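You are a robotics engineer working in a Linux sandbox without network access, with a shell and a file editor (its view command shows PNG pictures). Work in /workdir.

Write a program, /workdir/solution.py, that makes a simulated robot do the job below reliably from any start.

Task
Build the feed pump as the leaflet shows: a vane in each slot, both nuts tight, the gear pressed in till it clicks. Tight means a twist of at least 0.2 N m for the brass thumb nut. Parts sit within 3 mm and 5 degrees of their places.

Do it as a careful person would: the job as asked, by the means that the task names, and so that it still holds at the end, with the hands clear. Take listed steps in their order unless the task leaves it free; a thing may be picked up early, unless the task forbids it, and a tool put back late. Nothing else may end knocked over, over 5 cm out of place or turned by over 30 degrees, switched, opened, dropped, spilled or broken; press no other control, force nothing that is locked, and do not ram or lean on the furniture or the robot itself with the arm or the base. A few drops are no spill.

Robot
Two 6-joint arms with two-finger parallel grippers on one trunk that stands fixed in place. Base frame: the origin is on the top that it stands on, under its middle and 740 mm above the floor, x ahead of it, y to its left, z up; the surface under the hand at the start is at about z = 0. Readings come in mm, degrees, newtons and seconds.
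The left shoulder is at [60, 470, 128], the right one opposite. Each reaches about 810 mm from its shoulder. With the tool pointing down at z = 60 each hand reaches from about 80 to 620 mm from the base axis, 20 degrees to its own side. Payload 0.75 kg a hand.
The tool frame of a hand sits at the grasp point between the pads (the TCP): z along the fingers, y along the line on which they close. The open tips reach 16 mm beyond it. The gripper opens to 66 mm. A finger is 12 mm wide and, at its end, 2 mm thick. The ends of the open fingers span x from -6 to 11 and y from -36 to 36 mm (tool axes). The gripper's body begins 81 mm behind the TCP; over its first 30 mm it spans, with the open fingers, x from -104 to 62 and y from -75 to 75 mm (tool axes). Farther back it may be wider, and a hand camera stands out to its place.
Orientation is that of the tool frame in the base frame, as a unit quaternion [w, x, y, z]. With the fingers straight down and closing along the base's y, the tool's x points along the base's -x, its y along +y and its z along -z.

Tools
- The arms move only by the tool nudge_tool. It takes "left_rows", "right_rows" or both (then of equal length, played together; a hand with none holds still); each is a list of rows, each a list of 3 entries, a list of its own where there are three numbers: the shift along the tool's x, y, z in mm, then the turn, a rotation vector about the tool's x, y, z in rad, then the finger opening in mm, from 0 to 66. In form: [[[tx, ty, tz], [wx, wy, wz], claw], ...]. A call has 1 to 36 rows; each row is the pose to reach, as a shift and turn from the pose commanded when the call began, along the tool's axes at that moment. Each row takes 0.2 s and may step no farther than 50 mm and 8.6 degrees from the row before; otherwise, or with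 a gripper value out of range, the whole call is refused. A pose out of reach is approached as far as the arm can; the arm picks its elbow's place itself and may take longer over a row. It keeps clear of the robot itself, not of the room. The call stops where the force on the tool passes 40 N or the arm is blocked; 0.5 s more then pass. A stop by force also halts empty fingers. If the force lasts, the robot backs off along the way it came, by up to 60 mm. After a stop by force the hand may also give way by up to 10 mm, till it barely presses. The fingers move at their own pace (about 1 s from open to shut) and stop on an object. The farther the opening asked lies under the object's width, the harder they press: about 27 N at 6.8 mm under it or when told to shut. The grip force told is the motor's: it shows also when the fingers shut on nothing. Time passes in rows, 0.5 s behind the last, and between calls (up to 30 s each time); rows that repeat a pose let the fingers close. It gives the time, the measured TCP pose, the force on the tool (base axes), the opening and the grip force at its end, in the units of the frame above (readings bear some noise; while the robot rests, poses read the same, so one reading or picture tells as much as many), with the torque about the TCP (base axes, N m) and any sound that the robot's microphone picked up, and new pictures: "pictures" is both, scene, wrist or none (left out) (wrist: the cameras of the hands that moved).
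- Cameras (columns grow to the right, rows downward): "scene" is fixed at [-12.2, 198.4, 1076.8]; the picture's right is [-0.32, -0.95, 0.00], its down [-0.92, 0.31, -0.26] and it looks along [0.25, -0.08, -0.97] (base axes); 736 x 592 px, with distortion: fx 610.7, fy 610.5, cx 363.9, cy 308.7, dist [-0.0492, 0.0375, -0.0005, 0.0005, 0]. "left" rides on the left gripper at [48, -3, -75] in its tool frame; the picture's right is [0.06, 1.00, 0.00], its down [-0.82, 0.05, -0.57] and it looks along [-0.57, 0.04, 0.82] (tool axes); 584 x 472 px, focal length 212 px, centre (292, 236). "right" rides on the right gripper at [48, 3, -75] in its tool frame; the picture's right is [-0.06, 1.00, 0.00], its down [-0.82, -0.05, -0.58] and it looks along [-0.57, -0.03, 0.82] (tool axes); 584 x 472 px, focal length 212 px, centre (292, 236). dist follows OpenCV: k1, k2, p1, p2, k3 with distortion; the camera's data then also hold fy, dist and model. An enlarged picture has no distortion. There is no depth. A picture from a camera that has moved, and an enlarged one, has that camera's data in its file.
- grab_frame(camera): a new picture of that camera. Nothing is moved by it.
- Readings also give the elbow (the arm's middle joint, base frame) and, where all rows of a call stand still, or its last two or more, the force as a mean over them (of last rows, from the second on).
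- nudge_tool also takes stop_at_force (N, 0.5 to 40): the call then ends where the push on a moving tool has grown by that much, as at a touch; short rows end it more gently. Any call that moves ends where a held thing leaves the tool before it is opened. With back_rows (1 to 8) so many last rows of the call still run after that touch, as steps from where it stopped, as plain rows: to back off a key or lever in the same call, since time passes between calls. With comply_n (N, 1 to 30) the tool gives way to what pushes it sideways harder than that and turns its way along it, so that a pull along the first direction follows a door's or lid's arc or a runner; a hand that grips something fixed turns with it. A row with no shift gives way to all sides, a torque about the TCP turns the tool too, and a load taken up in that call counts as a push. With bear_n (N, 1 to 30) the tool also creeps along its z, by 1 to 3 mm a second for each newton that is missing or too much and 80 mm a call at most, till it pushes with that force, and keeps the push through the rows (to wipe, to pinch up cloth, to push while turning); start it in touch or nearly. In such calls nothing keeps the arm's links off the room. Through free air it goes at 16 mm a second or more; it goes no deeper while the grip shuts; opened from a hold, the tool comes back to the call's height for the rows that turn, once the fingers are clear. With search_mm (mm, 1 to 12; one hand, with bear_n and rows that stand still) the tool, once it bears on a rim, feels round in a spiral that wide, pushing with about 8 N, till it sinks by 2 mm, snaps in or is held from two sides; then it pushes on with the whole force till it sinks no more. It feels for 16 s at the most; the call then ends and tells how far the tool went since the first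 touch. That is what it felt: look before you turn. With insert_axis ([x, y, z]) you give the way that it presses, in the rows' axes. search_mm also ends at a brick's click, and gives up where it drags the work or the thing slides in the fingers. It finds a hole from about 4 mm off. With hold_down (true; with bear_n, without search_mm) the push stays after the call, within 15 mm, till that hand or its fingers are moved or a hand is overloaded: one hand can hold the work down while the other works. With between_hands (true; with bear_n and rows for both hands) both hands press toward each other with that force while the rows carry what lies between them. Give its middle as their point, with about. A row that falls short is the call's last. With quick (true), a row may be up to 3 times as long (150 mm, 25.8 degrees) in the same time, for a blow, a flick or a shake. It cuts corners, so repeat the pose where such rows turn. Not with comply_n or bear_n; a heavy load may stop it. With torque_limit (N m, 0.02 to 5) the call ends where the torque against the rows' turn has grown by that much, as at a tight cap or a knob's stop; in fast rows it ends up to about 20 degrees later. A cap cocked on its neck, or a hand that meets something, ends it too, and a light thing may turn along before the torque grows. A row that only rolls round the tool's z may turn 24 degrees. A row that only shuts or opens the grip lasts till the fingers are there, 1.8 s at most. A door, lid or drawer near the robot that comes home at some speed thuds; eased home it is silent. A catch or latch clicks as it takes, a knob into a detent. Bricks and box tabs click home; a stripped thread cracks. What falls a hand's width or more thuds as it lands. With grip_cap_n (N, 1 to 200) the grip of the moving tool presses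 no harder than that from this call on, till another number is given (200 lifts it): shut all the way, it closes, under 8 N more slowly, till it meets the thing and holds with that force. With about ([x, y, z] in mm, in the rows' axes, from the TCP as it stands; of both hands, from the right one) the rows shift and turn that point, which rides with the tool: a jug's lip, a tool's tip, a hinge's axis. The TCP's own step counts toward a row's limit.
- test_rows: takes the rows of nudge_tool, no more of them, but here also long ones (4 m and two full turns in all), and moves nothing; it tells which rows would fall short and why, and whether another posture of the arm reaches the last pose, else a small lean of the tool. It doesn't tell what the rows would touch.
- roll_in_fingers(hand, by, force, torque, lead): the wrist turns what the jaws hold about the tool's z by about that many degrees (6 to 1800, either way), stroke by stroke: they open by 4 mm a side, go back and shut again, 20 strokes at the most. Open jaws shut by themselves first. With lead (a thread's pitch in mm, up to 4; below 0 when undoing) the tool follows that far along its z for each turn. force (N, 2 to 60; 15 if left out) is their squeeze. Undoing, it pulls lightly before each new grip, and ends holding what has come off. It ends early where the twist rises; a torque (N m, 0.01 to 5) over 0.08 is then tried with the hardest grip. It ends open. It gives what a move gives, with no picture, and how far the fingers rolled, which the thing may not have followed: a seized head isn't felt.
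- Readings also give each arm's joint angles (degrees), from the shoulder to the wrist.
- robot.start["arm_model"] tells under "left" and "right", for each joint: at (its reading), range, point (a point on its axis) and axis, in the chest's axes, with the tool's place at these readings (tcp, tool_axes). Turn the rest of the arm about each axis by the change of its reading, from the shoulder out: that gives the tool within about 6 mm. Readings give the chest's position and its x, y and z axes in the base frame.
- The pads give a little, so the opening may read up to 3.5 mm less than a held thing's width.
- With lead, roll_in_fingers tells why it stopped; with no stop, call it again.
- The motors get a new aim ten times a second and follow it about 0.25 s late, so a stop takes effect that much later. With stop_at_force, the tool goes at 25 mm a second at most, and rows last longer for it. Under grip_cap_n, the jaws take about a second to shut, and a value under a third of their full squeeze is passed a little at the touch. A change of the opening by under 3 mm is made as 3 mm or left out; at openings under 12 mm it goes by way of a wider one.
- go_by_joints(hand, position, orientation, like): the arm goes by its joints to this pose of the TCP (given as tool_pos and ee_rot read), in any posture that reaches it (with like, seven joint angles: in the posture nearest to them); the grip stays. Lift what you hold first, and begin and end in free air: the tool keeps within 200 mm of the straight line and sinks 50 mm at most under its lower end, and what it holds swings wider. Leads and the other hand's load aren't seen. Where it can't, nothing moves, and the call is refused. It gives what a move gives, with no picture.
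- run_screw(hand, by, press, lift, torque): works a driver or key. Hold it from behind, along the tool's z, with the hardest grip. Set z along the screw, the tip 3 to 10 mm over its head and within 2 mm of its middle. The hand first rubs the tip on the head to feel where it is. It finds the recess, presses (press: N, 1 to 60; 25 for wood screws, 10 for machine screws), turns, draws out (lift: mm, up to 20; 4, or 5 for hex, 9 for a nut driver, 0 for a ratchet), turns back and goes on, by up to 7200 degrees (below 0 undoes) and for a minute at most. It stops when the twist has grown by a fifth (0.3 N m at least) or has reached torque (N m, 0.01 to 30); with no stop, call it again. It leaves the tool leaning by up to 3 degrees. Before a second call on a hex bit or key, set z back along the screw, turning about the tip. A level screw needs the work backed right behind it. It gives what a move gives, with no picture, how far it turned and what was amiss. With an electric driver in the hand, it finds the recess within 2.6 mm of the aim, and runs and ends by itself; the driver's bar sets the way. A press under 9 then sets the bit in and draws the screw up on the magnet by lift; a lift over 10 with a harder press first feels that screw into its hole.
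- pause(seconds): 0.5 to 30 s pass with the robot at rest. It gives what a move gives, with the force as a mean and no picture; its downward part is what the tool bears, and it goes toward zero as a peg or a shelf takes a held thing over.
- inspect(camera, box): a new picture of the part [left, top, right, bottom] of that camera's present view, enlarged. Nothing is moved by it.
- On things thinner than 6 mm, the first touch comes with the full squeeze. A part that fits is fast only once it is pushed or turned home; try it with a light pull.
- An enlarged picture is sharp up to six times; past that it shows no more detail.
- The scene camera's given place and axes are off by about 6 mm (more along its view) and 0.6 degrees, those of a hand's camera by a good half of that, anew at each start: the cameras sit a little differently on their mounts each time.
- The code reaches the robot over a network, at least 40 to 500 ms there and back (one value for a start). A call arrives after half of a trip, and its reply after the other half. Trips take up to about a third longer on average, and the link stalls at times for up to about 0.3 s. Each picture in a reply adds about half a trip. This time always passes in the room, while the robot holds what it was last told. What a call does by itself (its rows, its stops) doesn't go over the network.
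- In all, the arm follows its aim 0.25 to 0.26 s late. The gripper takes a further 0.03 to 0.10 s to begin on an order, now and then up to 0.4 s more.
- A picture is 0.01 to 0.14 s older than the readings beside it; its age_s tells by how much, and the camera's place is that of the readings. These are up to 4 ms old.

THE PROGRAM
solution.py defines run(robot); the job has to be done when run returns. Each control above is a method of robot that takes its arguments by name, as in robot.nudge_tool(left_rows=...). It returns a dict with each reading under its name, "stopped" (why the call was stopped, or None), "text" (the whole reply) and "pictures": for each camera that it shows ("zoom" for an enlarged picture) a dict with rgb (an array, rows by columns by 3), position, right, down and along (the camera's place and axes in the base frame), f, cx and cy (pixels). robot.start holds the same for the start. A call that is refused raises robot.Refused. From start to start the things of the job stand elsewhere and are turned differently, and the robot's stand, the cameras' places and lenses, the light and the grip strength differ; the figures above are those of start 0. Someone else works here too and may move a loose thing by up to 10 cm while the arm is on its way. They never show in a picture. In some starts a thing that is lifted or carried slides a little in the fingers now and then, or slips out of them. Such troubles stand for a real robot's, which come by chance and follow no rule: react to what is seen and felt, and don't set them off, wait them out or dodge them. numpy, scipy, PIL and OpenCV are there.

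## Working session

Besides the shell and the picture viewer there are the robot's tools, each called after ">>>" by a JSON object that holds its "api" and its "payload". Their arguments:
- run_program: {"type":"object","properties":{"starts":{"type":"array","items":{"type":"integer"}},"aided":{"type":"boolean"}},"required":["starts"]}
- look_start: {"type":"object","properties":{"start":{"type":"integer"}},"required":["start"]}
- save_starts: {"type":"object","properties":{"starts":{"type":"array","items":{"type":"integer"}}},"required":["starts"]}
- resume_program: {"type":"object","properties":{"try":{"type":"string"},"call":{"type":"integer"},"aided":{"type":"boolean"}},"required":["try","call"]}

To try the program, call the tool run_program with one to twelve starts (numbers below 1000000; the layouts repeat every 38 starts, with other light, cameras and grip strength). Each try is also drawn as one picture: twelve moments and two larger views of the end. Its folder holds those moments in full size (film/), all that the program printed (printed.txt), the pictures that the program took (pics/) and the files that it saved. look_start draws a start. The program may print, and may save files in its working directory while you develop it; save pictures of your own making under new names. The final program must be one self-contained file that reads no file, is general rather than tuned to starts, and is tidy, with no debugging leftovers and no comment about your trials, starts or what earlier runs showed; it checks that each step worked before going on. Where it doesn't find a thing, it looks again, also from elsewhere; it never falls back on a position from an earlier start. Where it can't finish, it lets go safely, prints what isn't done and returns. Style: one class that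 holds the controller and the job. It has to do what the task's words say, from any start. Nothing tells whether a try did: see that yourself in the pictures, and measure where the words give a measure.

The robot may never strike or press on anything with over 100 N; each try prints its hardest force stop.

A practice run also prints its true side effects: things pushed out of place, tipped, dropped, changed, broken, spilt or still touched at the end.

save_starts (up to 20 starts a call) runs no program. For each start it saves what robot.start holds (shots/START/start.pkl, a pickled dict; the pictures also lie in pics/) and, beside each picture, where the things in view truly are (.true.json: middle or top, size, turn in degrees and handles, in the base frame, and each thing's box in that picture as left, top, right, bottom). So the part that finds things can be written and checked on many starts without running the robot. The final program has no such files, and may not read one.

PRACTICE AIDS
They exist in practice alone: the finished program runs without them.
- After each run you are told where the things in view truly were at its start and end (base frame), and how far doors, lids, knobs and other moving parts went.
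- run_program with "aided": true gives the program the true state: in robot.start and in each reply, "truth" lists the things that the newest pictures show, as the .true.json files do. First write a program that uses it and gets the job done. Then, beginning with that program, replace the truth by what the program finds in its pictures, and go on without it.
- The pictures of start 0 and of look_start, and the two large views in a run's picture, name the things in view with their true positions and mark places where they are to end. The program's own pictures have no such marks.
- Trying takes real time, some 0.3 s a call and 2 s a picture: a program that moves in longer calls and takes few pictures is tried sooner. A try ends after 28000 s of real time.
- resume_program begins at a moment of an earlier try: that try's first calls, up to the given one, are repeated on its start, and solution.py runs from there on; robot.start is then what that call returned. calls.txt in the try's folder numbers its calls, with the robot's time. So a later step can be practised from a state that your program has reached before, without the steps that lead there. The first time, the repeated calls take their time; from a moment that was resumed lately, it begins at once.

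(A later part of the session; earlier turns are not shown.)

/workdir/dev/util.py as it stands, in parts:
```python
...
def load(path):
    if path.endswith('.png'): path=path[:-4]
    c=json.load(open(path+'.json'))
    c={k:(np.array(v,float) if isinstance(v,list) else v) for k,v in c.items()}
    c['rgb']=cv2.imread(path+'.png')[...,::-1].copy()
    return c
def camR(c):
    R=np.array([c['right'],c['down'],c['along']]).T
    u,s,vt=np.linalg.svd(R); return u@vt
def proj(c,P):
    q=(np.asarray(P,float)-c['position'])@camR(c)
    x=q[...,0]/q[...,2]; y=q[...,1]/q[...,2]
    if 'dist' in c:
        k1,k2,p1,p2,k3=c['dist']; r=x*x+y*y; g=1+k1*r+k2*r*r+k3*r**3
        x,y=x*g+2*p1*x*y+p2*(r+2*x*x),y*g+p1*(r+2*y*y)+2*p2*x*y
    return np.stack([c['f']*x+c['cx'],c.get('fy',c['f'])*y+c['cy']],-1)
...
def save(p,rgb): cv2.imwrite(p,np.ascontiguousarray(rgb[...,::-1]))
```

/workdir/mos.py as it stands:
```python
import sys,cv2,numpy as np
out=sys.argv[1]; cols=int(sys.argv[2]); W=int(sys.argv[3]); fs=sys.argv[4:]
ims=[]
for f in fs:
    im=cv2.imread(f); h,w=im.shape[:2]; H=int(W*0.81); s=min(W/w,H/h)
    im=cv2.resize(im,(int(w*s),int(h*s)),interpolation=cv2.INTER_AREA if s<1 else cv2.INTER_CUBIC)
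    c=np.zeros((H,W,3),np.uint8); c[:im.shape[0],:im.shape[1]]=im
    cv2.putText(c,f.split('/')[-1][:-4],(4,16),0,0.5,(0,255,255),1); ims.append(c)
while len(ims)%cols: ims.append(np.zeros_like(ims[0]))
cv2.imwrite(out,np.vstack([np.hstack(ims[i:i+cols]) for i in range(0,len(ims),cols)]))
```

```bash
cd /workdir; head -100 runs/005_start1/printed.txt | cut -c1-400; ls runs/005_start1 runs/005_start1/pics | tr '\n' ' '; python3 mos.py /tmp/a.png 4 460 $(ls runs/005_start1/pics/*.png | tail -16 | head -8)
```

```text
t: 2.4
left_tool_pos: [280.9, 215.8, 311.8]
left_ee_rot: [-0.003, 0.0, 1.0, 0.003]
left_ft_force: [-0.1, -0.5, 0.2]
left_wrist_torque: [0.07, 0.01, 0.0]
left_gripper_width: 65.9
left_grasp_force: 0.1
left_joint angles: [49.0, -1.7, 0.0, 75.9, 0.1, 106.5, 48.9]
left_elbow: [93.0, 432.1, 430.0]
right_tool_pos: [300.6, -299.5, 248.0]
right_ee_rot: [-0.008, -0.001, 1.0, -0.005]
right_ft_force: [2.1, 2.6, 1.7]
right_wrist_torque: [-0.07, 0.06, -0.03]
right_gripper_width: 65.9
right_grasp_force: 0.1
right_joint angles: [35.3, -11.4, 0.0, 98.8, 0.1, 93.8, 35.1]
right_elbow: [59.1, -471.0, 433.8]
right joints allow a turn about the tool's z of: [140.0, -210.0]
chest position: [-0.2, 0.1, 127.9]
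chest axes: [[1.0, 0.0, 0.0], [0.0, 1.0, 0.0], [0.0, 0.0, 1.0]]
 t 4.8 cmd [300. 100. 130.] err [-0.9  2.8  4.1] [0.   0.11 0.23] F [-1.3, 0.6, 0.2] 
t: 4.8
left_tool_pos: [299.1, 102.8, 134.1]
left_ee_rot: [-0.001, -0.002, 1.0, 0.0]
left_ft_force: [-1.3, 0.6, 0.2]
left_wrist_torque: [0.05, 0.08, -0.05]
left_gripper_width: 65.9
left_grasp_force: 0.1
left_joint angles: [56.9, 17.1, 0.0, 85.1, 0.1, 77.9, 57.0]
left_elbow: [139.1, 348.0, 397.1]
right_tool_pos: [300.4, -300.6, 247.8]
right_ee_rot: [-0.008, 0.0, 1.0, -0.005]
right_ft_force: [2.1, 1.7, 1.4]
right_wrist_torque: [-0.01, 0.04, 0.0]
right_gripper_width: 65.9
right_grasp_force: 0.1
right_joint angles: [35.1, -11.6, 0.0, 98.9, 0.1, 93.7, 35.0]
right_elbow: [59.1, -471.0, 433.8]
left joints allow a turn about the tool's z of: [230.0, -110.0]
chest position: [-0.2, 0.1, 127.9]
chest axes: [[1.0, 0.0, 0.0], [0.0, 1.0, 0.0], [0.0, 0.0, 1.0]]
 t 7.5 cmd [300. 100. 130.] err [-0.6  2.2  2.7] [0.11 0.11 0.23] F [-1.2, 1.5, 0.2] 
left hand would fall short: row 2 (row 2: the arm is stretched; short by 307.0 mm and 0.0 degrees; no clear posture reaches the last pose from here)
 t 8.4 cmd [301. 100. 130.] err [-1.7  1.9  1.9] [0.11 0.23 0.23] F [-2.1, 4.1, -0.6] 
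 t 9.2 cmd [302. 100. 130.] err [-2.5  1.7  1.5] [0.23 0.23 0.23] F [-2.3, 4.3, -1.2] 
 t 10.0 cmd [303. 100. 130.] err [-2.6  0.5  1.9] [0.   0.11 0.11] F [-2.7, 3.2, -1.4] 
 t 10.8 cmd [304. 100. 130.] err [-2.4  0.5  1.8] [0.   0.11 0.11] F [-2.5, 3.3, -1.3] 
 t 11.6 cmd [305. 100. 130.] err [-2.1  0.1  1.9] [0.   0.11 0.11] F [-2.9, 3.6, -1.0] 
 t 12.4 cmd [306. 100. 130.] err [-1.9  0.   2. ] [0.   0.11 0.11] F [-2.9, 3.6, -1.0] 
 t 13.2 cmd [305. 100. 130.] err [-0.8 -0.2  2.1] [0.   0.11 0.11] F [-0.7, 1.9, -0.3] 
 t 14.0 cmd [304. 100. 130.] err [ 0.3 -0.2  2.1] [0.   0.11 0.11] F [-0.4, 1.4, 0.7] 
 t 14.8 cmd [303. 100. 130.] err [ 1.3 -0.3  2. ] [0.   0.11 0.11] F [-0.1, 0.4, 0.7] 
 t 15.7 cmd [302. 100. 130.] err [ 2.2 -0.2  1.8] [0.   0.11 0.11] F [0.3, 0.3, 1.1] 
 t 16.4 cmd [301. 100. 130.] err [ 2.4 -0.4  1.4] [0.11 0.11 0.23] F [1.0, -1.7, 1.0] 
 t 17.3 cmd [300. 100. 130.] err [ 2.5 -0.9  1.2] [0.11 0.11 0.23] F [2.9, -1.4, 0.5] 
 t 18.1 cmd [299. 100. 130.] err [ 2.  -0.7 -0.3] [0.34 0.34 0.23] F [0.8, -1.1, 1.0] 
 t 18.9 cmd [298. 100. 130.] err [ 2.1 -0.6 -1. ] [0.46 0.34 0.23] F [2.0, -1.7, 0.6] 
 t 19.7 cmd [297. 100. 130.] err [ 1.3 -0.4 -2.8] [0.57 0.34 0.23] F [1.4, -2.1, 1.8] 
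 t 20.5 cmd [296. 100. 130.] err [ 1.7 -0.4 -3. ] [0.57 0.46 0.23] F [1.0, -1.7, 0.9] 
 t 21.3 cmd [297. 100. 130.] err [ 0.6 -0.4 -3.1] [0.57 0.46 0.23] F [1.4, -0.7, 0.4] 
 t 22.1 cmd [298. 100. 130.] err [-0.4 -0.3 -3.1] [0.57 0.46 0.11] F [-0.5, 0.5, -0.4] 
 t 22.9 cmd [299. 100. 130.] err [-1.3 -0.3 -3.1] [0.57 0.34 0.11] F [-0.8, 1.0, -0.5] 
 t 23.7 cmd [300. 100. 130.] err [-1.6 -0.1 -3. ] [0.57 0.34 0.11] F [-0.1, 0.6, -0.8] 
 t 24.5 cmd [300. 101. 130.] err [-1.4 -1.1 -2.9] [0.57 0.34 0.11] F [0.2, -0.7, 0.2] 
 t 25.3 cmd [300. 102. 130.] err [-1.  -1.9 -3.1] [0.57 0.34 0.11] F [0.9, -2.3, 1.5] 
 t 26.1 cmd [300. 103. 130.] err [-0.9 -2.1 -3.8] [0.69 0.46 0.11] F [0.9, -2.5, 1.2] 
 t 26.9 cmd [300. 104. 130.] err [-0.8 -1.9 -5.2] [0.8  0.57 0.11] F [1.4, -3.0, 1.2] 
 t 27.7 cmd [300. 105. 130.] err [-1.2 -1.4 -7.2] [1.03 0.69 0.11] F [2.9, -3.8, 0.7] 
 t 28.5 cmd [300. 106. 130.] err [-0.8 -2.  -7.3] [1.03 0.69 0.11] F [1.6, -3.8, 0.0] 
 t 29.3 cmd [300. 105. 130.] err [-0.5 -0.7 -7.2] [1.03 0.69 0.11] F [0.8, -1.5, -0.1] 
 t 30.1 cmd [300. 104. 130.] err [-0.4  0.3 -7.1] [1.03 0.69 0.11] F [-1.1, -0.7, -0.1] 
 t 30.9 cmd [300. 103. 130.] err [-0.4  1.2 -6.9] [1.03 0.57 0.11] F [-0.3, -0.3, -0.8] 
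 t 31.7 cmd [300. 102. 130.] err [-0.3  2.1 -6.8] [0.92 0.57 0.11] F [-0.9, 2.3, -0.7] 
 t 32.5 cmd [300. 101. 130.] err [-0.2  2.9 -6.8] [0.92 0.57 0.11] F [-1.7, 1.7, -1.1] 
 t 33.3 cmd [300. 100. 130.] err [ 0.1  2.2 -5.1] [0.57 0.46 0.11] F [-1.3, 2.7, -1.3] 
 t 34.1 cmd [300.  99. 130.] err [-0.8  1.8 -3.5] [0.57 0.34 0.11] F [-2.1, 3.8, -1.7] 
 t 34.9 cmd [300.  98. 130.] err [-0.8  2.5 -3.3] [0.57 0.34 0.11] F [-2.2, 3.1, -1.3] 
 t 35.7 cmd [300.  97. 130.] err [-0.5  2.7 -2.3] [0.34 0.23 0.11] F [-3.0, 2.5, -2.3] 
 t 36.5 cmd [300.  96. 130.] err [-0.3  2.5 -0.9] [0.23 0.11 0.11] F [-2.3, 3.8, -2.4] 
 t 37.3 cmd [300.  97. 130.] err [-0.3  1.3 -0.7] [0.23 0.11 0.11] F [-1.8, 3.6, -1.6] 
 t 38.1 cmd [300.  98. 130.] err [-0.3  0.2 -0.6] [0.23 0.11 0.11] F [-0.8, 0.9, 0.3] 
 t 38.9 cmd [300.  99. 130.] err [-0.3 -0.8 -0.7] [0.23 0.11 0.11] F [-0.6, 0.0, 0.9] 
 t 39.7 cmd [300. 100. 130.] err [-0.3 -1.8 -0.8] [0.23 0.11 0.11] F [0.7, -0.7, 0.2] 
 t 40.5 cmd [300. 100. 131.] err [-0.3 -1.7 -1.8] [0.23 0.11 0.11] F [-0.7, -0.5, 0.5] 
 t 41.3 cmd [300. 100. 132.] err [-0.2 -1.1 -2.8] [0.34 0.23 0.  ] F [-0.3, 0.8, -0.7] 
 t 42.1 cmd [300. 100. 133.] err [ 0.  -0.5 -3.6] [0.34 0.23 0.  ] F [-0.7, -0.4, 0.1] 
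 t 42.9 cmd [300. 100. 134.] err [-0.2 -0.2 -4.6] [0.34 0.23 0.11] F [-0.2, 0.4, -1.2] 
 t 43.7 cmd [300. 100. 135.] err [-0.6 -0.1 -5.6] [0.46 0.23 0.11] F [-0.9, 0.7, -1.2] 
 t 44.5 cmd [300. 100. 136.] err [-0.9  0.8 -6.4] [0.69 0.46 0.11] F [-1.6, 2.5, -2.0] 
 t 45.3 cmd [300. 100. 135.] err [-0.8  0.7 -5.1] [0.69 0.46 0.11] F [-0.3, -0.5, -0.2] 
 t 46.1 cmd [300. 100. 134.] err [-0.8  0.7 -4.1] [0.69 0.46 0.11] F [0.3, -0.7, 0.4] 
 t 46.9 cmd [300. 100. 133.] err [-0.8  0.6 -3. ] [0.69 0.46 0.11] F [0.2, -1.3, 0.7] 
 t 47.7 cmd [300. 100. 132.] err [-0.4  0.  -2.1] [0.46 0.34 0.11] F [1.2, -2.0, 0.9] 
 t 48.5 cmd [300. 100. 131.] err [-0.2 -0.3 -1.2] [0.46 0.23 0.11] F [0.9, -1.9, 0.6] 
 t 49.3 cmd [300. 100. 130.] err [ 0.  -0.5 -0.6] [0.34 0.23 0.11] F [1.5, -1.9, 0.8] 
 t 50.1 cmd [300. 100. 129.] err [ 0.  -0.4  0.1] [0.34 0.23 0.11] F [0.6, -2.0, 2.2] 
 t 50.9 cmd [300. 100. 128.] err [ 0.  -0.9  0.6] [0.23 0.11 0.11] F [1.8, -0.7, 1.2] 
 t 51.7 cmd [300. 100. 127.] err [ 0.2 -1.1  1.1] [0.11 0.   0.11] F [0.1, -1.8, 1.3] 
 t 52.5 cmd [300. 100. 126.] err [ 0.2 -0.6  1.2] [0.23 0.11 0.11] F [1.2, -2.0, 1.8] 
 t 53.3 cmd [300. 100. 127.] err [ 0.2 -0.5  0. ] [0.23 0.11 0.11] F [1.5, -1.6, 1.7] 
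runs/005_start1: calls.txt film film.png log.pkl pics printed.txt solution.py  runs/005_start1/pics: 000_left.json 000_left.png 000_right.json 000_right.png 000_scene.json 000_scene.png 002_left.json 002_left.png 002_scene.json 002_scene.png 074_left.json 074_left.png 075_zoom.json 075_zoom.png 076_left.json 076_left.png 077_zoom.json 077_zoom.png 078_left.json 078_left.png 080_zoom.json 080_zoom.png 081_left.json 081_left.png 082_zoom.json 082_zoom.png 083_left.json 083_left.png 084_zoom.json 084_zoom.png 085_left.json 085_left.png 087_zoom.json 087_zoom.png 088_left.json 088_left.png 089_zoom.json 089_zoom.png 090_left.json 090_left.png 091_zoom.json 091_zoom.png 
```

View /tmp/a.png

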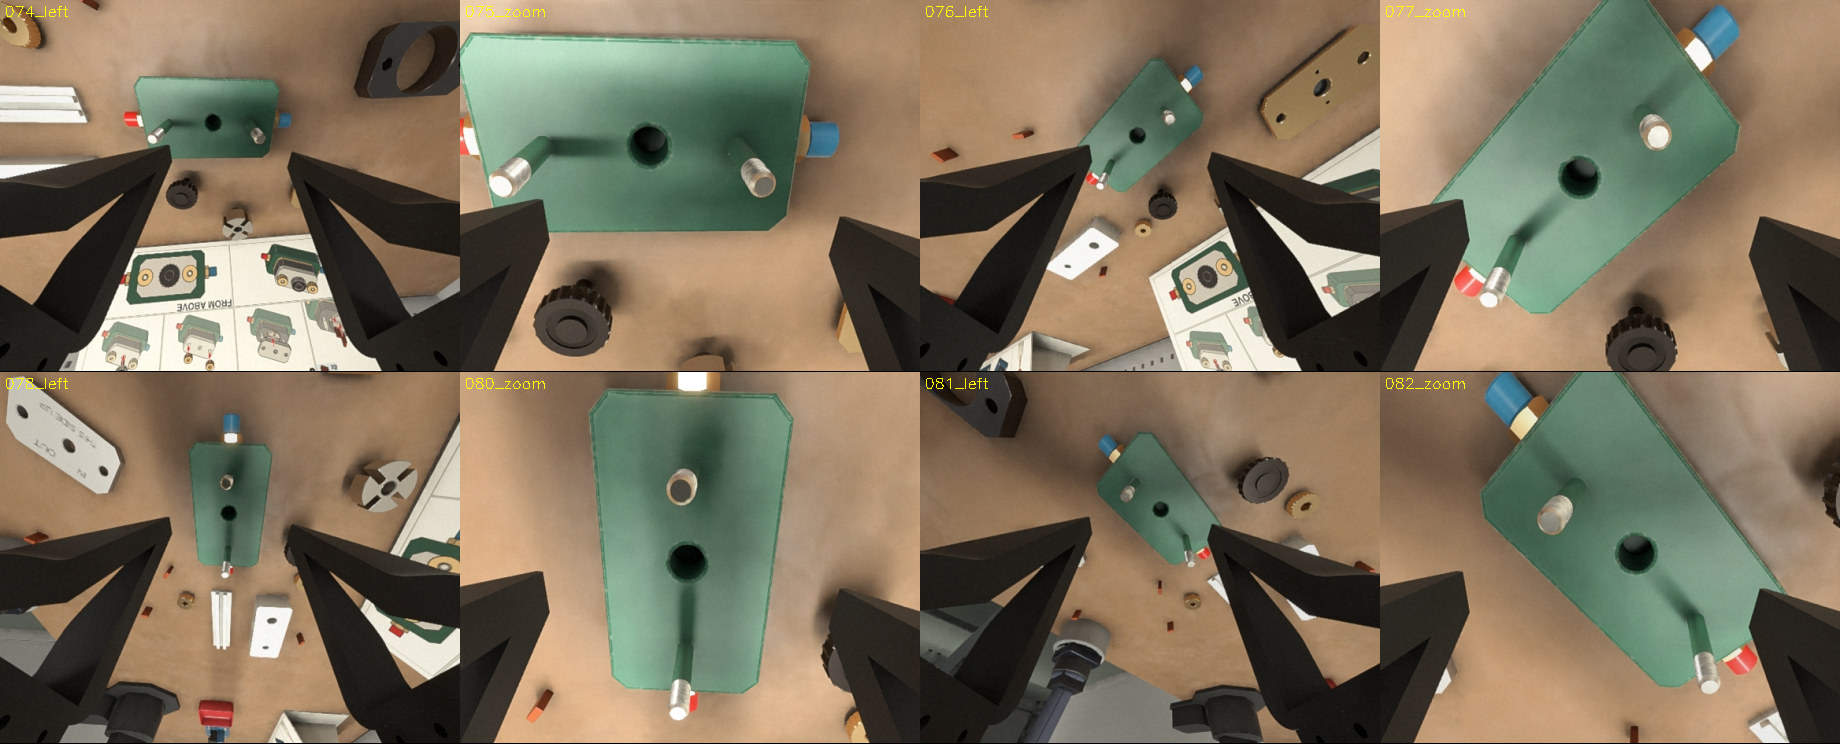

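```bash
cd /workdir; cat > dev/kin.py <<'E'
import numpy as np
from scipy.spatial.transform import Rotation as Rot
J=[0,1,3,4,5,6]
class Kin:
    def __init__(s,start,h):
        m=start['arm_model'][h]; C=np.array(start['chest axes']).T; c=np.array(start['chest position'])
        C=np.eye(3); c=np.array([0,0,128.])
        s.q0=np.radians(np.array(m['at'])[J]); s.pt=np.array(m['point'])[J]@C.T+c
        s.ax=np.array(m['axis'])[J]@C.T; s.ax/=np.linalg.norm(s.ax,axis=1)[:,None]
        s.p0=C@np.array(m['tcp'])+c; s.R0=Rot.from_matrix(C@np.array(m['tool_axes']).T).as_matrix()
    def fk(s,q):
        R=np.eye(3); t=np.zeros(3); A=[];P=[]
        for i in range(6):
            A.append(R@s.ax[i]); P.append(R@s.pt[i]+t)
            Ri=Rot.from_rotvec(s.ax[i]*(q[i]-s.q0[i])).as_matrix()
            t=t+R@(s.pt[i]-Ri@s.pt[i]); R=R@Ri
        p=R@s.p0+t; A=np.array(A);P=np.array(P)
        return p,R@s.R0,np.vstack([np.cross(A,p-P).T,A.T])
    def ik(s,p,R,q):
        q=q.copy()
        for _ in range(20):
            a,B,Jm=s.fk(q); e=np.r_[p-a,Rot.from_matrix(R@B.T).as_rotvec()]
            q+=np.linalg.solve(Jm,e)
            if np.abs(e).max()<1e-6: break
        return q
E
cat > /tmp/m.py <<'E'
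import sys; sys.path.insert(0,'/workdir/dev')
from kin import *; from arm0 import q2R; import pickle
np.set_printoptions(suppress=True,linewidth=200,precision=2)
st=pickle.load(open('/workdir/shots/1/start.pkl','rb')); k=Kin(st,'left')
L=pickle.load(open('/workdir/runs/005_start1/log.pkl','rb'))[1:]
pc=pm=None
for l in L[:45]:
    r=l['r']; qr=np.radians(np.array(r['left_joint angles'])[J])
    qm=k.ik(np.array(r['left_tool_pos']),q2R(r['left_ee_rot']),qr); qc=k.ik(*l['cmd'],qr)
    if pc is None: pc,pm=qc,qm; print(np.degrees(qm-qr))
    print(np.degrees(qc-pc),np.degrees(qm-pm),np.degrees(qm-qc)); pc,pm=qc,qm
E
python3 /tmp/m.py
```

```text
[-0.01  0.01 -0.01  0.04 -0.02  0.03]
[0. 0. 0. 0. 0. 0.] [0. 0. 0. 0. 0. 0.] [-0.14 -0.67  0.21  0.1   0.53  0.06]
[-0.11  0.1  -0.16 -0.    0.05 -0.11] [ 0.03  0.36 -0.11  0.03 -0.09  0.02] [-0.01 -0.41  0.25  0.13  0.38  0.19]
[-0.11  0.1  -0.16 -0.    0.05 -0.11] [ 0.02  0.13 -0.12 -0.06  0.08  0.03] [ 0.12 -0.38  0.29  0.07  0.41  0.34]
[-0.11  0.1  -0.16 -0.    0.05 -0.11] [-0.03  0.1  -0.23  0.03 -0.13 -0.15] [ 0.2  -0.39  0.22  0.1   0.24  0.3 ]
[-0.11  0.11 -0.16 -0.    0.05 -0.11] [-0.13  0.13 -0.18 -0.    0.05 -0.13] [ 0.18 -0.37  0.2   0.1   0.23  0.27]
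[-0.11  0.11 -0.16 -0.    0.05 -0.11] [-0.11  0.2  -0.32 -0.    0.12 -0.11] [ 0.18 -0.27  0.04  0.1   0.29  0.27]
[-0.11  0.11 -0.16 -0.    0.05 -0.11] [-0.12  0.14 -0.23 -0.    0.09 -0.12] [ 0.16 -0.24 -0.02  0.1   0.33  0.26]
[ 0.11 -0.11  0.16  0.   -0.05  0.11] [ 0.    0.04 -0.08 -0.    0.04  0.  ] [ 0.06 -0.1  -0.26  0.1   0.42  0.15]
[ 0.11 -0.11  0.16  0.   -0.05  0.11] [-0.01  0.01 -0.02 -0.    0.01 -0.01] [-0.06  0.02 -0.44  0.1   0.48  0.03]
[ 0.11 -0.11  0.16  0.   -0.05  0.11] [ 0.01  0.02 -0.01  0.   -0.01  0.01] [-0.16  0.14 -0.61  0.1   0.53 -0.07]
[ 0.11 -0.1   0.16  0.   -0.05  0.11] [ 0.   -0.02  0.07  0.   -0.05  0.  ] [-0.27  0.23 -0.7   0.1   0.53 -0.17]
[ 0.11 -0.1   0.16  0.   -0.05  0.11] [ 0.13  0.03  0.04 -0.06  0.03  0.26] [-0.25  0.36 -0.82  0.03  0.62 -0.02]
[ 0.11 -0.1   0.16  0.   -0.05  0.11] [ 0.13 -0.01  0.05  0.   -0.04  0.13] [-0.22  0.46 -0.93  0.03  0.63 -0.  ]
[ 0.11 -0.1   0.16  0.   -0.05  0.11] [0.12 0.09 0.16 0.07 0.07 0.1 ] [-0.21  0.65 -0.92  0.1   0.75 -0.01]
[ 0.11 -0.1   0.16  0.   -0.05  0.11] [ 0.12 -0.02  0.16 -0.06 -0.05  0.13] [-0.21  0.74 -0.91  0.04  0.75  0.02]
[ 0.11 -0.1   0.15  0.   -0.05  0.11] [ 0.21 -0.08  0.47 -0.06 -0.3   0.22] [-0.11  0.76 -0.6  -0.02  0.5   0.13]
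[ 0.11 -0.1   0.15  0.   -0.05  0.11] [ 0.02 -0.01  0.06  0.1   0.02  0.  ] [-0.19  0.85 -0.69  0.08  0.57  0.02]
[-0.11  0.1  -0.15 -0.    0.05 -0.11] [ 0.01 -0.01  0.03  0.   -0.02  0.01] [-0.07  0.74 -0.51  0.08  0.5   0.14]
[-0.11  0.1  -0.15 -0.    0.05 -0.11] [-0.01 -0.02  0.02 -0.   -0.01 -0.12] [ 0.03  0.63 -0.33  0.08  0.44  0.13]
[-0.11  0.1  -0.16 -0.    0.05 -0.11] [ 0.03 -0.03  0.05 -0.1  -0.08  0.05] [ 0.17  0.49 -0.13 -0.02  0.31  0.29]
[-0.11  0.1  -0.16 -0.    0.05 -0.11] [-0.09  0.04 -0.07 -0.    0.04 -0.09] [ 0.19  0.42 -0.05 -0.02  0.29  0.31]
[-0.07 -0.16  0.24 -0.   -0.08 -0.07] [-0.02  0.02 -0.04 -0.    0.03 -0.02] [ 0.24  0.6  -0.34 -0.02  0.4   0.36]
[-0.07 -0.16  0.24 -0.   -0.08 -0.07] [-0.06  0.02  0.01 -0.   -0.03 -0.06] [ 0.25  0.78 -0.56 -0.02  0.45  0.37]
[-0.07 -0.16  0.24 -0.   -0.08 -0.07] [-0.08  0.02  0.11  0.03  0.03 -0.09] [ 0.24  0.96 -0.69  0.01  0.56  0.35]
[-0.07 -0.16  0.24 -0.   -0.08 -0.07] [-0.11 -0.01  0.3   0.03 -0.12 -0.12] [ 0.2   1.1  -0.63  0.04  0.52  0.31]
[-0.07 -0.16  0.24 -0.   -0.08 -0.07] [-0.05 -0.02  0.42 -0.03 -0.15 -0.04] [ 0.23  1.24 -0.45  0.01  0.44  0.34]
[-0.07 -0.16  0.24 -0.   -0.08 -0.07] [-0.07 -0.02  0.05 -0.   -0.03 -0.07] [ 0.23  1.38 -0.64  0.01  0.49  0.34]
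[ 0.07  0.16 -0.24  0.    0.08  0.07] [-0.05 -0.02  0.01 -0.    0.01 -0.05] [ 0.1   1.2  -0.39  0.01  0.42  0.21]
[ 0.07  0.16 -0.24  0.    0.08  0.07] [-0.01  0.01 -0.03 -0.    0.02 -0.01] [ 0.02  1.05 -0.18  0.01  0.37  0.13]
[ 0.07  0.16 -0.24  0.    0.08  0.07] [ 0.05 -0.03  0.01 -0.1  -0.04  0.07] [-0.    0.86  0.07 -0.09  0.25  0.13]
[ 0.07  0.16 -0.24  0.    0.08  0.07] [-0.03 -0.04  0.04  0.06 -0.1  -0.05] [-0.11  0.66  0.35 -0.02  0.07  0.01]
[ 0.07  0.16 -0.24  0.    0.08  0.07] [ 0.    0.04 -0.06  0.    0.02  0.  ] [-0.18  0.54  0.53 -0.02  0.01 -0.06]
[ 0.07  0.16 -0.24  0.    0.08  0.07] [ 0.05 -0.01 -0.32  0.1  -0.02  0.02] [-0.2   0.37  0.45  0.07 -0.08 -0.1 ]
[ 0.07  0.16 -0.24  0.    0.08  0.07] [ 0.24  0.02 -0.34 -0.1   0.26  0.26] [-0.03  0.23  0.35 -0.02  0.09  0.09]
[ 0.07  0.16 -0.24  0.    0.08  0.07] [ 0.02  0.04 -0.1   0.    0.06  0.02] [-0.08  0.1   0.49 -0.02  0.07  0.04]
[ 0.07  0.16 -0.24  0.    0.08  0.07] [ 0.01 -0.05 -0.12  0.03 -0.08  0.  ] [-0.14 -0.11  0.62  0.01 -0.1  -0.02]
[ 0.07  0.16 -0.24  0.    0.08  0.07] [ 0.08  0.05 -0.35 -0.03  0.14  0.09] [-0.13 -0.23  0.52 -0.03 -0.04 -0.01]
[-0.07 -0.16  0.24 -0.   -0.08 -0.07] [ 0.01  0.02 -0.07  0.    0.05  0.01] [-0.05 -0.04  0.2  -0.03  0.1   0.07]
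[-0.07 -0.16  0.24 -0.   -0.08 -0.07] [ 0.01  0.01 -0.04  0.    0.03  0.01] [ 0.03  0.13 -0.08 -0.03  0.2   0.15]
[-0.07 -0.16  0.24 -0.   -0.08 -0.07] [ 0.    0.    0.01  0.   -0.02 -0.  ] [ 0.1   0.3  -0.31 -0.03  0.27  0.22]
[-0.07 -0.16  0.24 -0.   -0.08 -0.07] [ 0.    0.    0.01  0.   -0.02 -0.  ] [ 0.17  0.46 -0.54 -0.03  0.33  0.29]
[-0.   -0.04 -0.13 -0.    0.17  0.  ] [-0.01 -0.02  0.02 -0.   -0.01 -0.01] [ 0.16  0.49 -0.38 -0.03  0.15  0.29]
[-0.   -0.04 -0.13 -0.    0.17  0.  ] [-0.07  0.02 -0.03  0.03  0.17 -0.19] [ 0.1   0.55 -0.28  0.01  0.14  0.1 ]
[-0.   -0.04 -0.13 -0.    0.17  0.  ] [-0.06 -0.08  0.09 -0.   -0.   -0.06] [ 0.03  0.51 -0.06  0.01 -0.03  0.03]
[-0.   -0.04 -0.13 -0.    0.17  0.  ] [ 0.   -0.07  0.1   0.   -0.04  0.11] [ 0.03  0.48  0.18  0.01 -0.24  0.15]
```

```bash
cd /workdir; cat > solution.py <<'E'
import sys; sys.path.insert(0,'/workdir/dev')
from arm0 import *
from util import *
def run(robot):
    c=robot.start['pictures']['scene']
    for t in robot.start['truth']:
        if t['name'] in('pump rotor','drive gear','brass thumb nut','feed pump block','pump vane','plate rest'):
            uv=proj(c,t['centre']); w=80 if 'block' in t['name'] else 45
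            robot.inspect(camera='scene',box=[int(uv[0]-w),int(uv[1]-w*.8),int(uv[0]+w),int(uv[1]+w*.8)])
            print(t['name'])
E
```

```text
(no output)
```

>>> {"api": "run_program", "payload": {"starts": [17], "aided": true}}

```text
start 17: the program ran to its end; ended at 5 s after 10 calls; force stops 0; side effects: none; picture: runs/006_start17/film.png
truly, at the start (base frame, mm): feed pump block middle [190.0, 36.0, 41.0], turned 103.0 degrees; bronze wear plate middle [412.0, 308.0, 15.0], turned -75.0 degrees; pump liner middle [281.0, 281.0, 10.0], turned -93.0 degrees; pump rotor middle [290.0, 96.0, 20.0], turned -53.0 degrees; pump vane middle [417.0, 141.0, 10.0], turned -153.0 degrees; pump vane middle [375.0, 128.0, 10.0], turned -139.0 degrees; pump vane middle [280.0, -213.0, 10.0], turned 129.0 degrees; pump vane middle [418.0, 96.0, 10.0], turned 66.0 degrees; pump cover middle [124.0, 221.0, 5.0], turned 147.0 degrees; brass thumb nut middle [328.0, 15.0, 8.0], turned -3.0 degrees; brass thumb nut middle [66.0, -58.0, 8.0], turned 71.0 degrees; drive gear middle [301.0, 175.0, 21.0], turned -28.0 degrees; shaft rack middle [370.0, -100.0, 13.0], turned -90.0 degrees; vane rack middle [290.0, -100.0, 6.0], turned -90.0 degrees; plate rest middle [412.0, 308.0, 6.0], turned -75.0 degrees; leaflet middle [613.0, 182.0, 133.0], turned -100.0 degrees
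truly, at the end (base frame, mm): feed pump block middle [190.0, 36.0, 41.0], turned 103.0 degrees; bronze wear plate middle [412.0, 308.0, 15.0], turned -75.0 degrees; pump liner middle [281.0, 281.0, 10.0], turned -93.0 degrees; pump rotor middle [290.0, 96.0, 20.0], turned -53.0 degrees; pump vane middle [417.0, 141.0, 10.0], turned -153.0 degrees; pump vane middle [375.0, 128.0, 10.0], turned -139.0 degrees; pump vane middle [280.0, -213.0, 10.0], turned 129.0 degrees; pump vane middle [418.0, 96.0, 10.0], turned 66.0 degrees; pump cover middle [124.0, 221.0, 5.0], turned 147.0 degrees; brass thumb nut middle [328.0, 15.0, 8.0], turned -3.0 degrees; brass thumb nut middle [66.0, -58.0, 8.0], turned 71.0 degrees; drive gear middle [301.0, 175.0, 21.0], turned -28.0 degrees; shaft rack middle [370.0, -100.0, 13.0], turned -90.0 degrees; vane rack middle [290.0, -100.0, 6.0], turned -90.0 degrees; plate rest middle [412.0, 308.0, 6.0], turned -75.0 degrees; leaflet middle [613.0, 182.0, 133.0], turned -100.0 degrees
feed pump block
pump rotor
pump vane
pump vane
pump vane
pump vane
brass thumb nut
brass thumb nut
drive gear
plate rest
```

```bash
cd /workdir; d=$(ls -d runs/*|tail -1); python3 mos.py /tmp/a.png 3 620 $(ls $d/pics/*zoom.png | sed -n '1p;2p;5p;7p;9p;10p')
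```

```text
(no output)
```

View /tmp/a.png

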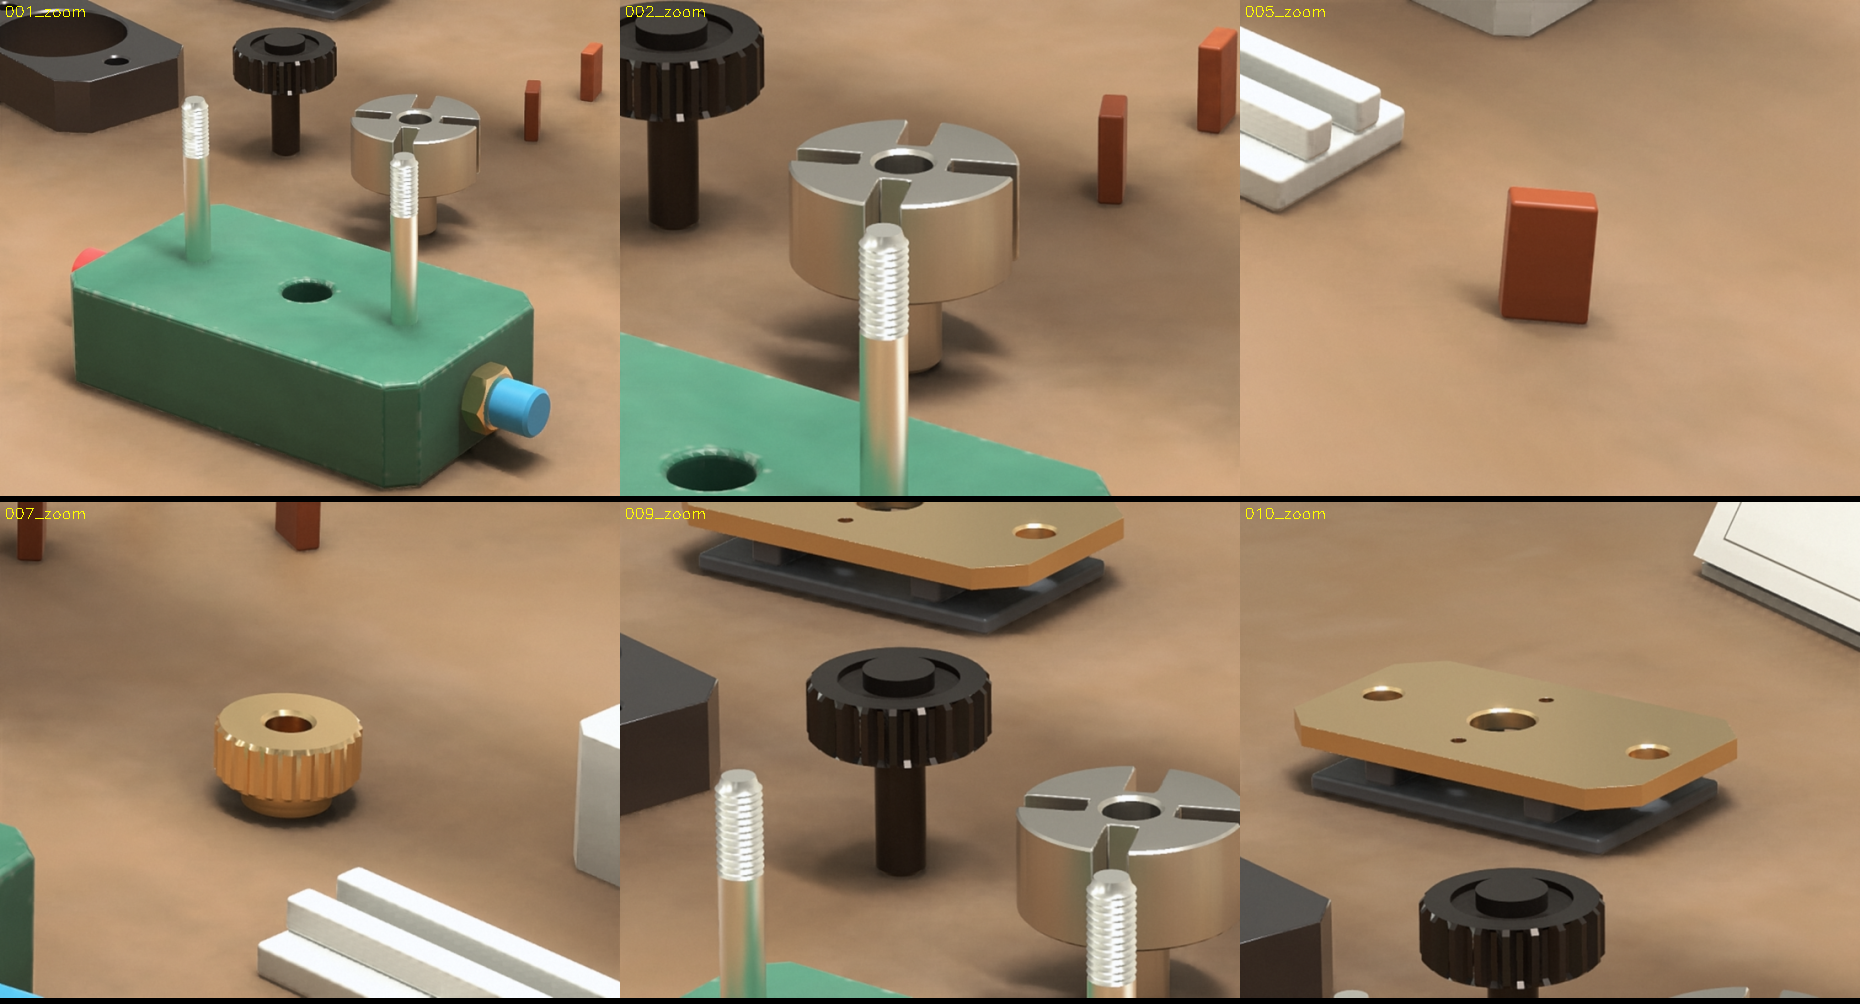

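```bash
cd /workdir; cat > dev/fit0.py <<'E'
import numpy as np, cv2
from scipy.spatial.transform import Rotation as Rot
from util import camR
def rot(w): return cv2.Rodrigues(np.asarray(w,float))[0]
def ring(x,y,z,r,step=1.5):
    n=max(16,int(2*np.pi*r/step)); a=np.arange(n)*2*np.pi/n
    return np.c_[x+r*np.cos(a),y+r*np.sin(a),np.full(n,z),-np.sin(a),np.cos(a),np.zeros(n)]
def line(a,b,step=1.5,trim=0.8):
    a,b=np.array(a,float),np.array(b,float); L=np.linalg.norm(b-a); d=(b-a)/L
    s=np.linspace(trim,L-trim,max(2,int(L/step)))
    return np.c_[a+s[:,None]*d,np.tile(d,(len(s),1))]
def octa(a,b,c): return np.array([(a,b-c),(a-c,b),(c-a,b),(-a,b-c),(-a,c-b),(c-a,-b),(a-c,-b),(a,c-b)],float)
def loop(poly,z,step=1.5): return np.vstack([line([*p,z],[*q,z],step) for p,q in zip(poly,np.roll(poly,-1,0))])
def disc(x,y,r,n=20):
    a=np.arange(n)*2*np.pi/n; return np.c_[x+r*np.cos(a),y+r*np.sin(a)]
def solid(poly,z0,z1):
    d=np.roll(poly,-1,0)-poly; n=np.c_[d[:,1],-d[:,0]]/np.linalg.norm(d,axis=1)[:,None]
    return np.vstack([np.c_[n,np.zeros(len(n)),(n*poly).sum(1)],[0,0,1,z1],[0,0,-1,-z0]])
def hidden(P,eye,solids,margin):
    h=np.zeros(len(P),bool)
    for S in solids:
        room=S[:,3]+margin-P@S[:,:3].T; rate=(eye-P)@S[:,:3].T
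        t=room/np.where(np.abs(rate)<1e-9,1e-9,rate)
        lo=np.where(rate<0,t,0).max(1); hi=np.where(rate>=0,t,1).min(1)
        h|=lo<hi
    return h
def rods(rs,eye):
    out=[]
    for x,y,r,z0,z1 in rs:
        d=eye[:2]-(x,y); D=np.linalg.norm(d)
        if D>1.5*r:
            for s in(-1,1):
                a=np.arctan2(d[1],d[0])+s*np.arccos(r/D); p=(x+r*np.cos(a),y+r*np.sin(a))
                out.append(line([*p,z0],[*p,z1]))
    return out
def pix(c,q): return np.stack([c['f']*q[...,0]/q[...,2]+c['cx'],c['f']*q[...,1]/q[...,2]+c['cy']],-1)-0.5
def prep(c):
    if 'img' not in c: c['img']=cv2.GaussianBlur(np.sqrt(c['rgb'].astype(np.float32)+8),(0,0),0.9)
    return c['img']
def search(c,uv,n,reach,thr=0.03):
    img=prep(c); K=int(np.ceil(reach))+2; s=np.arange(-K,K+1,dtype=float); t=np.c_[-n[:,1],n[:,0]]
    prof=0
    for o in(-3,-1.5,0,1.5,3):
        g=(uv+o*t)[:,None]+s[None,:,None]*n[:,None]
        prof=prof+cv2.remap(img,g[...,0].astype(np.float32),g[...,1].astype(np.float32),cv2.INTER_LINEAR,borderMode=cv2.BORDER_REPLICATE)
    G=np.linalg.norm(prof[:,2:]-prof[:,:-2],axis=2)/10
    a,b,d=G[:,:-2],G[:,1:-1],G[:,2:]
    peak=(b>a)&(b>=d)&(b>thr)
    off=s[2:-2]+np.where(peak,0.5*(a-d)/np.minimum(a-2*b+d,-1e-9),0)
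    return off,np.where(peak,b,0)
def fit(c,m,R,t,reach=(24,12,6,3),sig=(20,20,20,.2,.2,.2),mask=None):
    """R,t: object in the camera frame."""
    R0,t0=R.copy(),t.copy(); H_,W_=c['rgb'].shape[:2]; info=np.diag(1/np.array(sig,float)**2)
    for rc in reach:
        eye=-R.T@t; E=np.vstack([m['edges']]+rods(m.get('rods',[]),eye))
        ids=np.arange(len(E)); ok=~hidden(E[:,:3],eye,m['solids'],-0.4)
        q=E[:,:3]@R.T+t; uv=pix(c,q); d=pix(c,q+0.1*E[:,3:]@R.T)-uv; L=np.linalg.norm(d,axis=1)
        ok&=(uv[:,0]>4)&(uv[:,0]<W_-5)&(uv[:,1]>4)&(uv[:,1]<H_-5)&(L>0.02*c['f']/q[:,2])
        if mask is not None: ok&=mask(q)
        P=E[ok,:3]; uv=uv[ok]; n=np.c_[-d[ok,1],d[ok,0]]/L[ok,None]
        off,st=search(c,uv,n,rc); st=np.minimum(st,0.25)**.5
        for it in range(8):
            v=P@R.T; q=v+t; cur=((pix(c,q)-uv)*n).sum(1); s=max(0.8,rc*0.6*0.75**it)
            w=st*np.exp(-0.5*((off-cur[:,None])/s)**2); tot=w.sum(1)
            k=w.argmax(1); res=off[np.arange(len(k)),k]-cur; wt=w.max(1)/(w.max(1)+0.1)
            g=c['f']/q[:,2:]*np.c_[n,-(n*q[:,:2]).sum(1)/q[:,2]]
            Jm=np.c_[g@R0,np.cross(v,g)@R0]; A=Jm.T@(Jm*wt[:,None])/(4*s*s)
            e0=np.r_[R0.T@(t0-t),cv2.Rodrigues(R0.T@R0@R.T@R0)[0].ravel()]
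            x=np.linalg.solve(A+info,Jm.T@(wt*res)/(4*s*s)+info@e0)
            t=t+R0@x[:3]; R=rot(R0@x[3:])@R
    good=(np.abs(res)<1.5)&(w.max(1)>0.05)
    return dict(R=R,t=t,score=good.mean(),n=len(P),rms=np.sqrt((res[good]**2).mean()),cov=np.linalg.inv(A+info),uv=pix(c,P@R.T+t),good=good,ids=ids[ok],res=res,nrm=n,P=P)
def draw(c,f,im=None):
    im=c['rgb'].copy() if im is None else im
    for p,g in zip(f['uv'],f['good']): cv2.circle(im,(int(p[0]*16),int(p[1]*16)),16,(0,255,0) if g else (255,0,255),-1,cv2.LINE_AA,4)
    return im
def block(H=30,a=62,b=36,ch=7,rb=8.5,rs=2.6,zt=82):
    o=octa(a,b,ch)
    return dict(edges=np.vstack([loop(o,H-.5),loop(o,0),ring(-3,0,H,rb),ring(37,0,zt,rs),ring(-37,0,zt,rs)]),
      rods=[(37,0,4,40,80),(-37,0,4,40,80)],solids=[solid(o,0,H-.5),solid(disc(37,0,4),30,80),solid(disc(-37,0,4),30,80)])
def Rz(a): return rot([0,0,np.radians(a)])
E
cat > /tmp/m.py <<'E'
import sys,glob,time; sys.path.insert(0,'/workdir/dev')
from util import *; from fit0 import *
np.set_printoptions(suppress=True,linewidth=200,precision=2)
m=block(); ims=[]
for f in sorted(glob.glob('/workdir/runs/005_start1/pics/*zoom.png')):
    c=load(f); Rc=camR(c); R=Rc.T@Rz(-90); t=Rc.T@(np.array([300,100,0])-c['position'])
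    # coarse shift from the green mask
    rgb=c['rgb'].astype(int); g=(rgb[...,1]>rgb[...,0]+10)&(rgb[...,1]>rgb[...,2])
    ys,xs=np.nonzero(g); top=pix(c,np.c_[octa(62,36,7),np.full(8,30)]@R.T+t); mk=np.zeros(g.shape,np.uint8); cv2.fillConvexPoly(mk,top.astype(np.int32),1); y2,x2=np.nonzero(mk)
    t=t+np.array([xs.mean()-x2.mean(),ys.mean()-y2.mean(),0])*t[2]/c['f']
    t0=time.time(); r=fit(c,m,R,t,(30,20,12,6,3)); 
    Rt=Rz(-90)@r['R'].T; pt=np.array([300,100,0])-Rt@r['t']
    print(f[-12:],c['rgb'].shape,c['f'],round(r['score'],2),r['n'],round(r['rms'],2),'dp',pt-c['position'],'dR',np.degrees(Rot.from_matrix(Rt@Rc.T).as_rotvec()),np.sqrt(np.diag(r['cov']))*[1,1,1,57,57,57],round(time.time()-t0,2))
    ims.append(draw(c,r))
save('/tmp/a.png',np.vstack([np.hstack(ims[:3]),np.hstack(ims[5:8])]))
E
python3 /tmp/m.py
```

```text
075_zoom.png (472, 584, 3) 517.0 0.8 478 0.6 dp [ 4.98 24.87 -7.02] dR [-1.3   0.17 -2.44] [0.07 0.05 0.13 0.07 0.09 0.06] 0.03
077_zoom.png (472, 584, 3) 517.0 0.92 346 0.55 dp [13.28  5.71 -3.37] dR [ 3.68  2.61 -2.35] [0.08 0.07 0.14 0.09 0.11 0.07] 0.02
080_zoom.png (472, 584, 3) 517.0 0.93 359 0.54 dp [10.29  3.37 -3.61] dR [ 3.81  2.4  -2.25] [0.08 0.07 0.13 0.09 0.1  0.07] 0.03
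082_zoom.png (472, 584, 3) 517.0 0.84 471 0.64 dp [ 5.63  3.11 -4.82] dR [ 3.97  1.89 -2.17] [0.09 0.05 0.13 0.08 0.09 0.06] 0.03
084_zoom.png (472, 584, 3) 517.0 0.92 359 0.54 dp [10.3   3.41 -3.86] dR [ 3.78  2.4  -2.25] [0.08 0.07 0.13 0.1  0.1  0.07] 0.02
087_zoom.png (472, 584, 3) 517.0 0.79 472 0.62 dp [ 1.66 22.4  -8.12] dR [-0.42 -1.37 -2.52] [0.08 0.05 0.13 0.08 0.1  0.06] 0.02
089_zoom.png (472, 584, 3) 517.0 0.71 313 0.68 dp [  7.8   -3.23 -10.34] dR [ 7.57  1.32 -0.75] [0.1  0.09 0.18 0.12 0.11 0.09] 0.02
091_zoom.png (472, 584, 3) 517.0 0.64 284 0.7 dp [-0.86 -4.68 -4.13] dR [ 5.94 -0.32 -2.13] [0.19 0.08 0.25 0.11 0.14 0.09] 0.02
```

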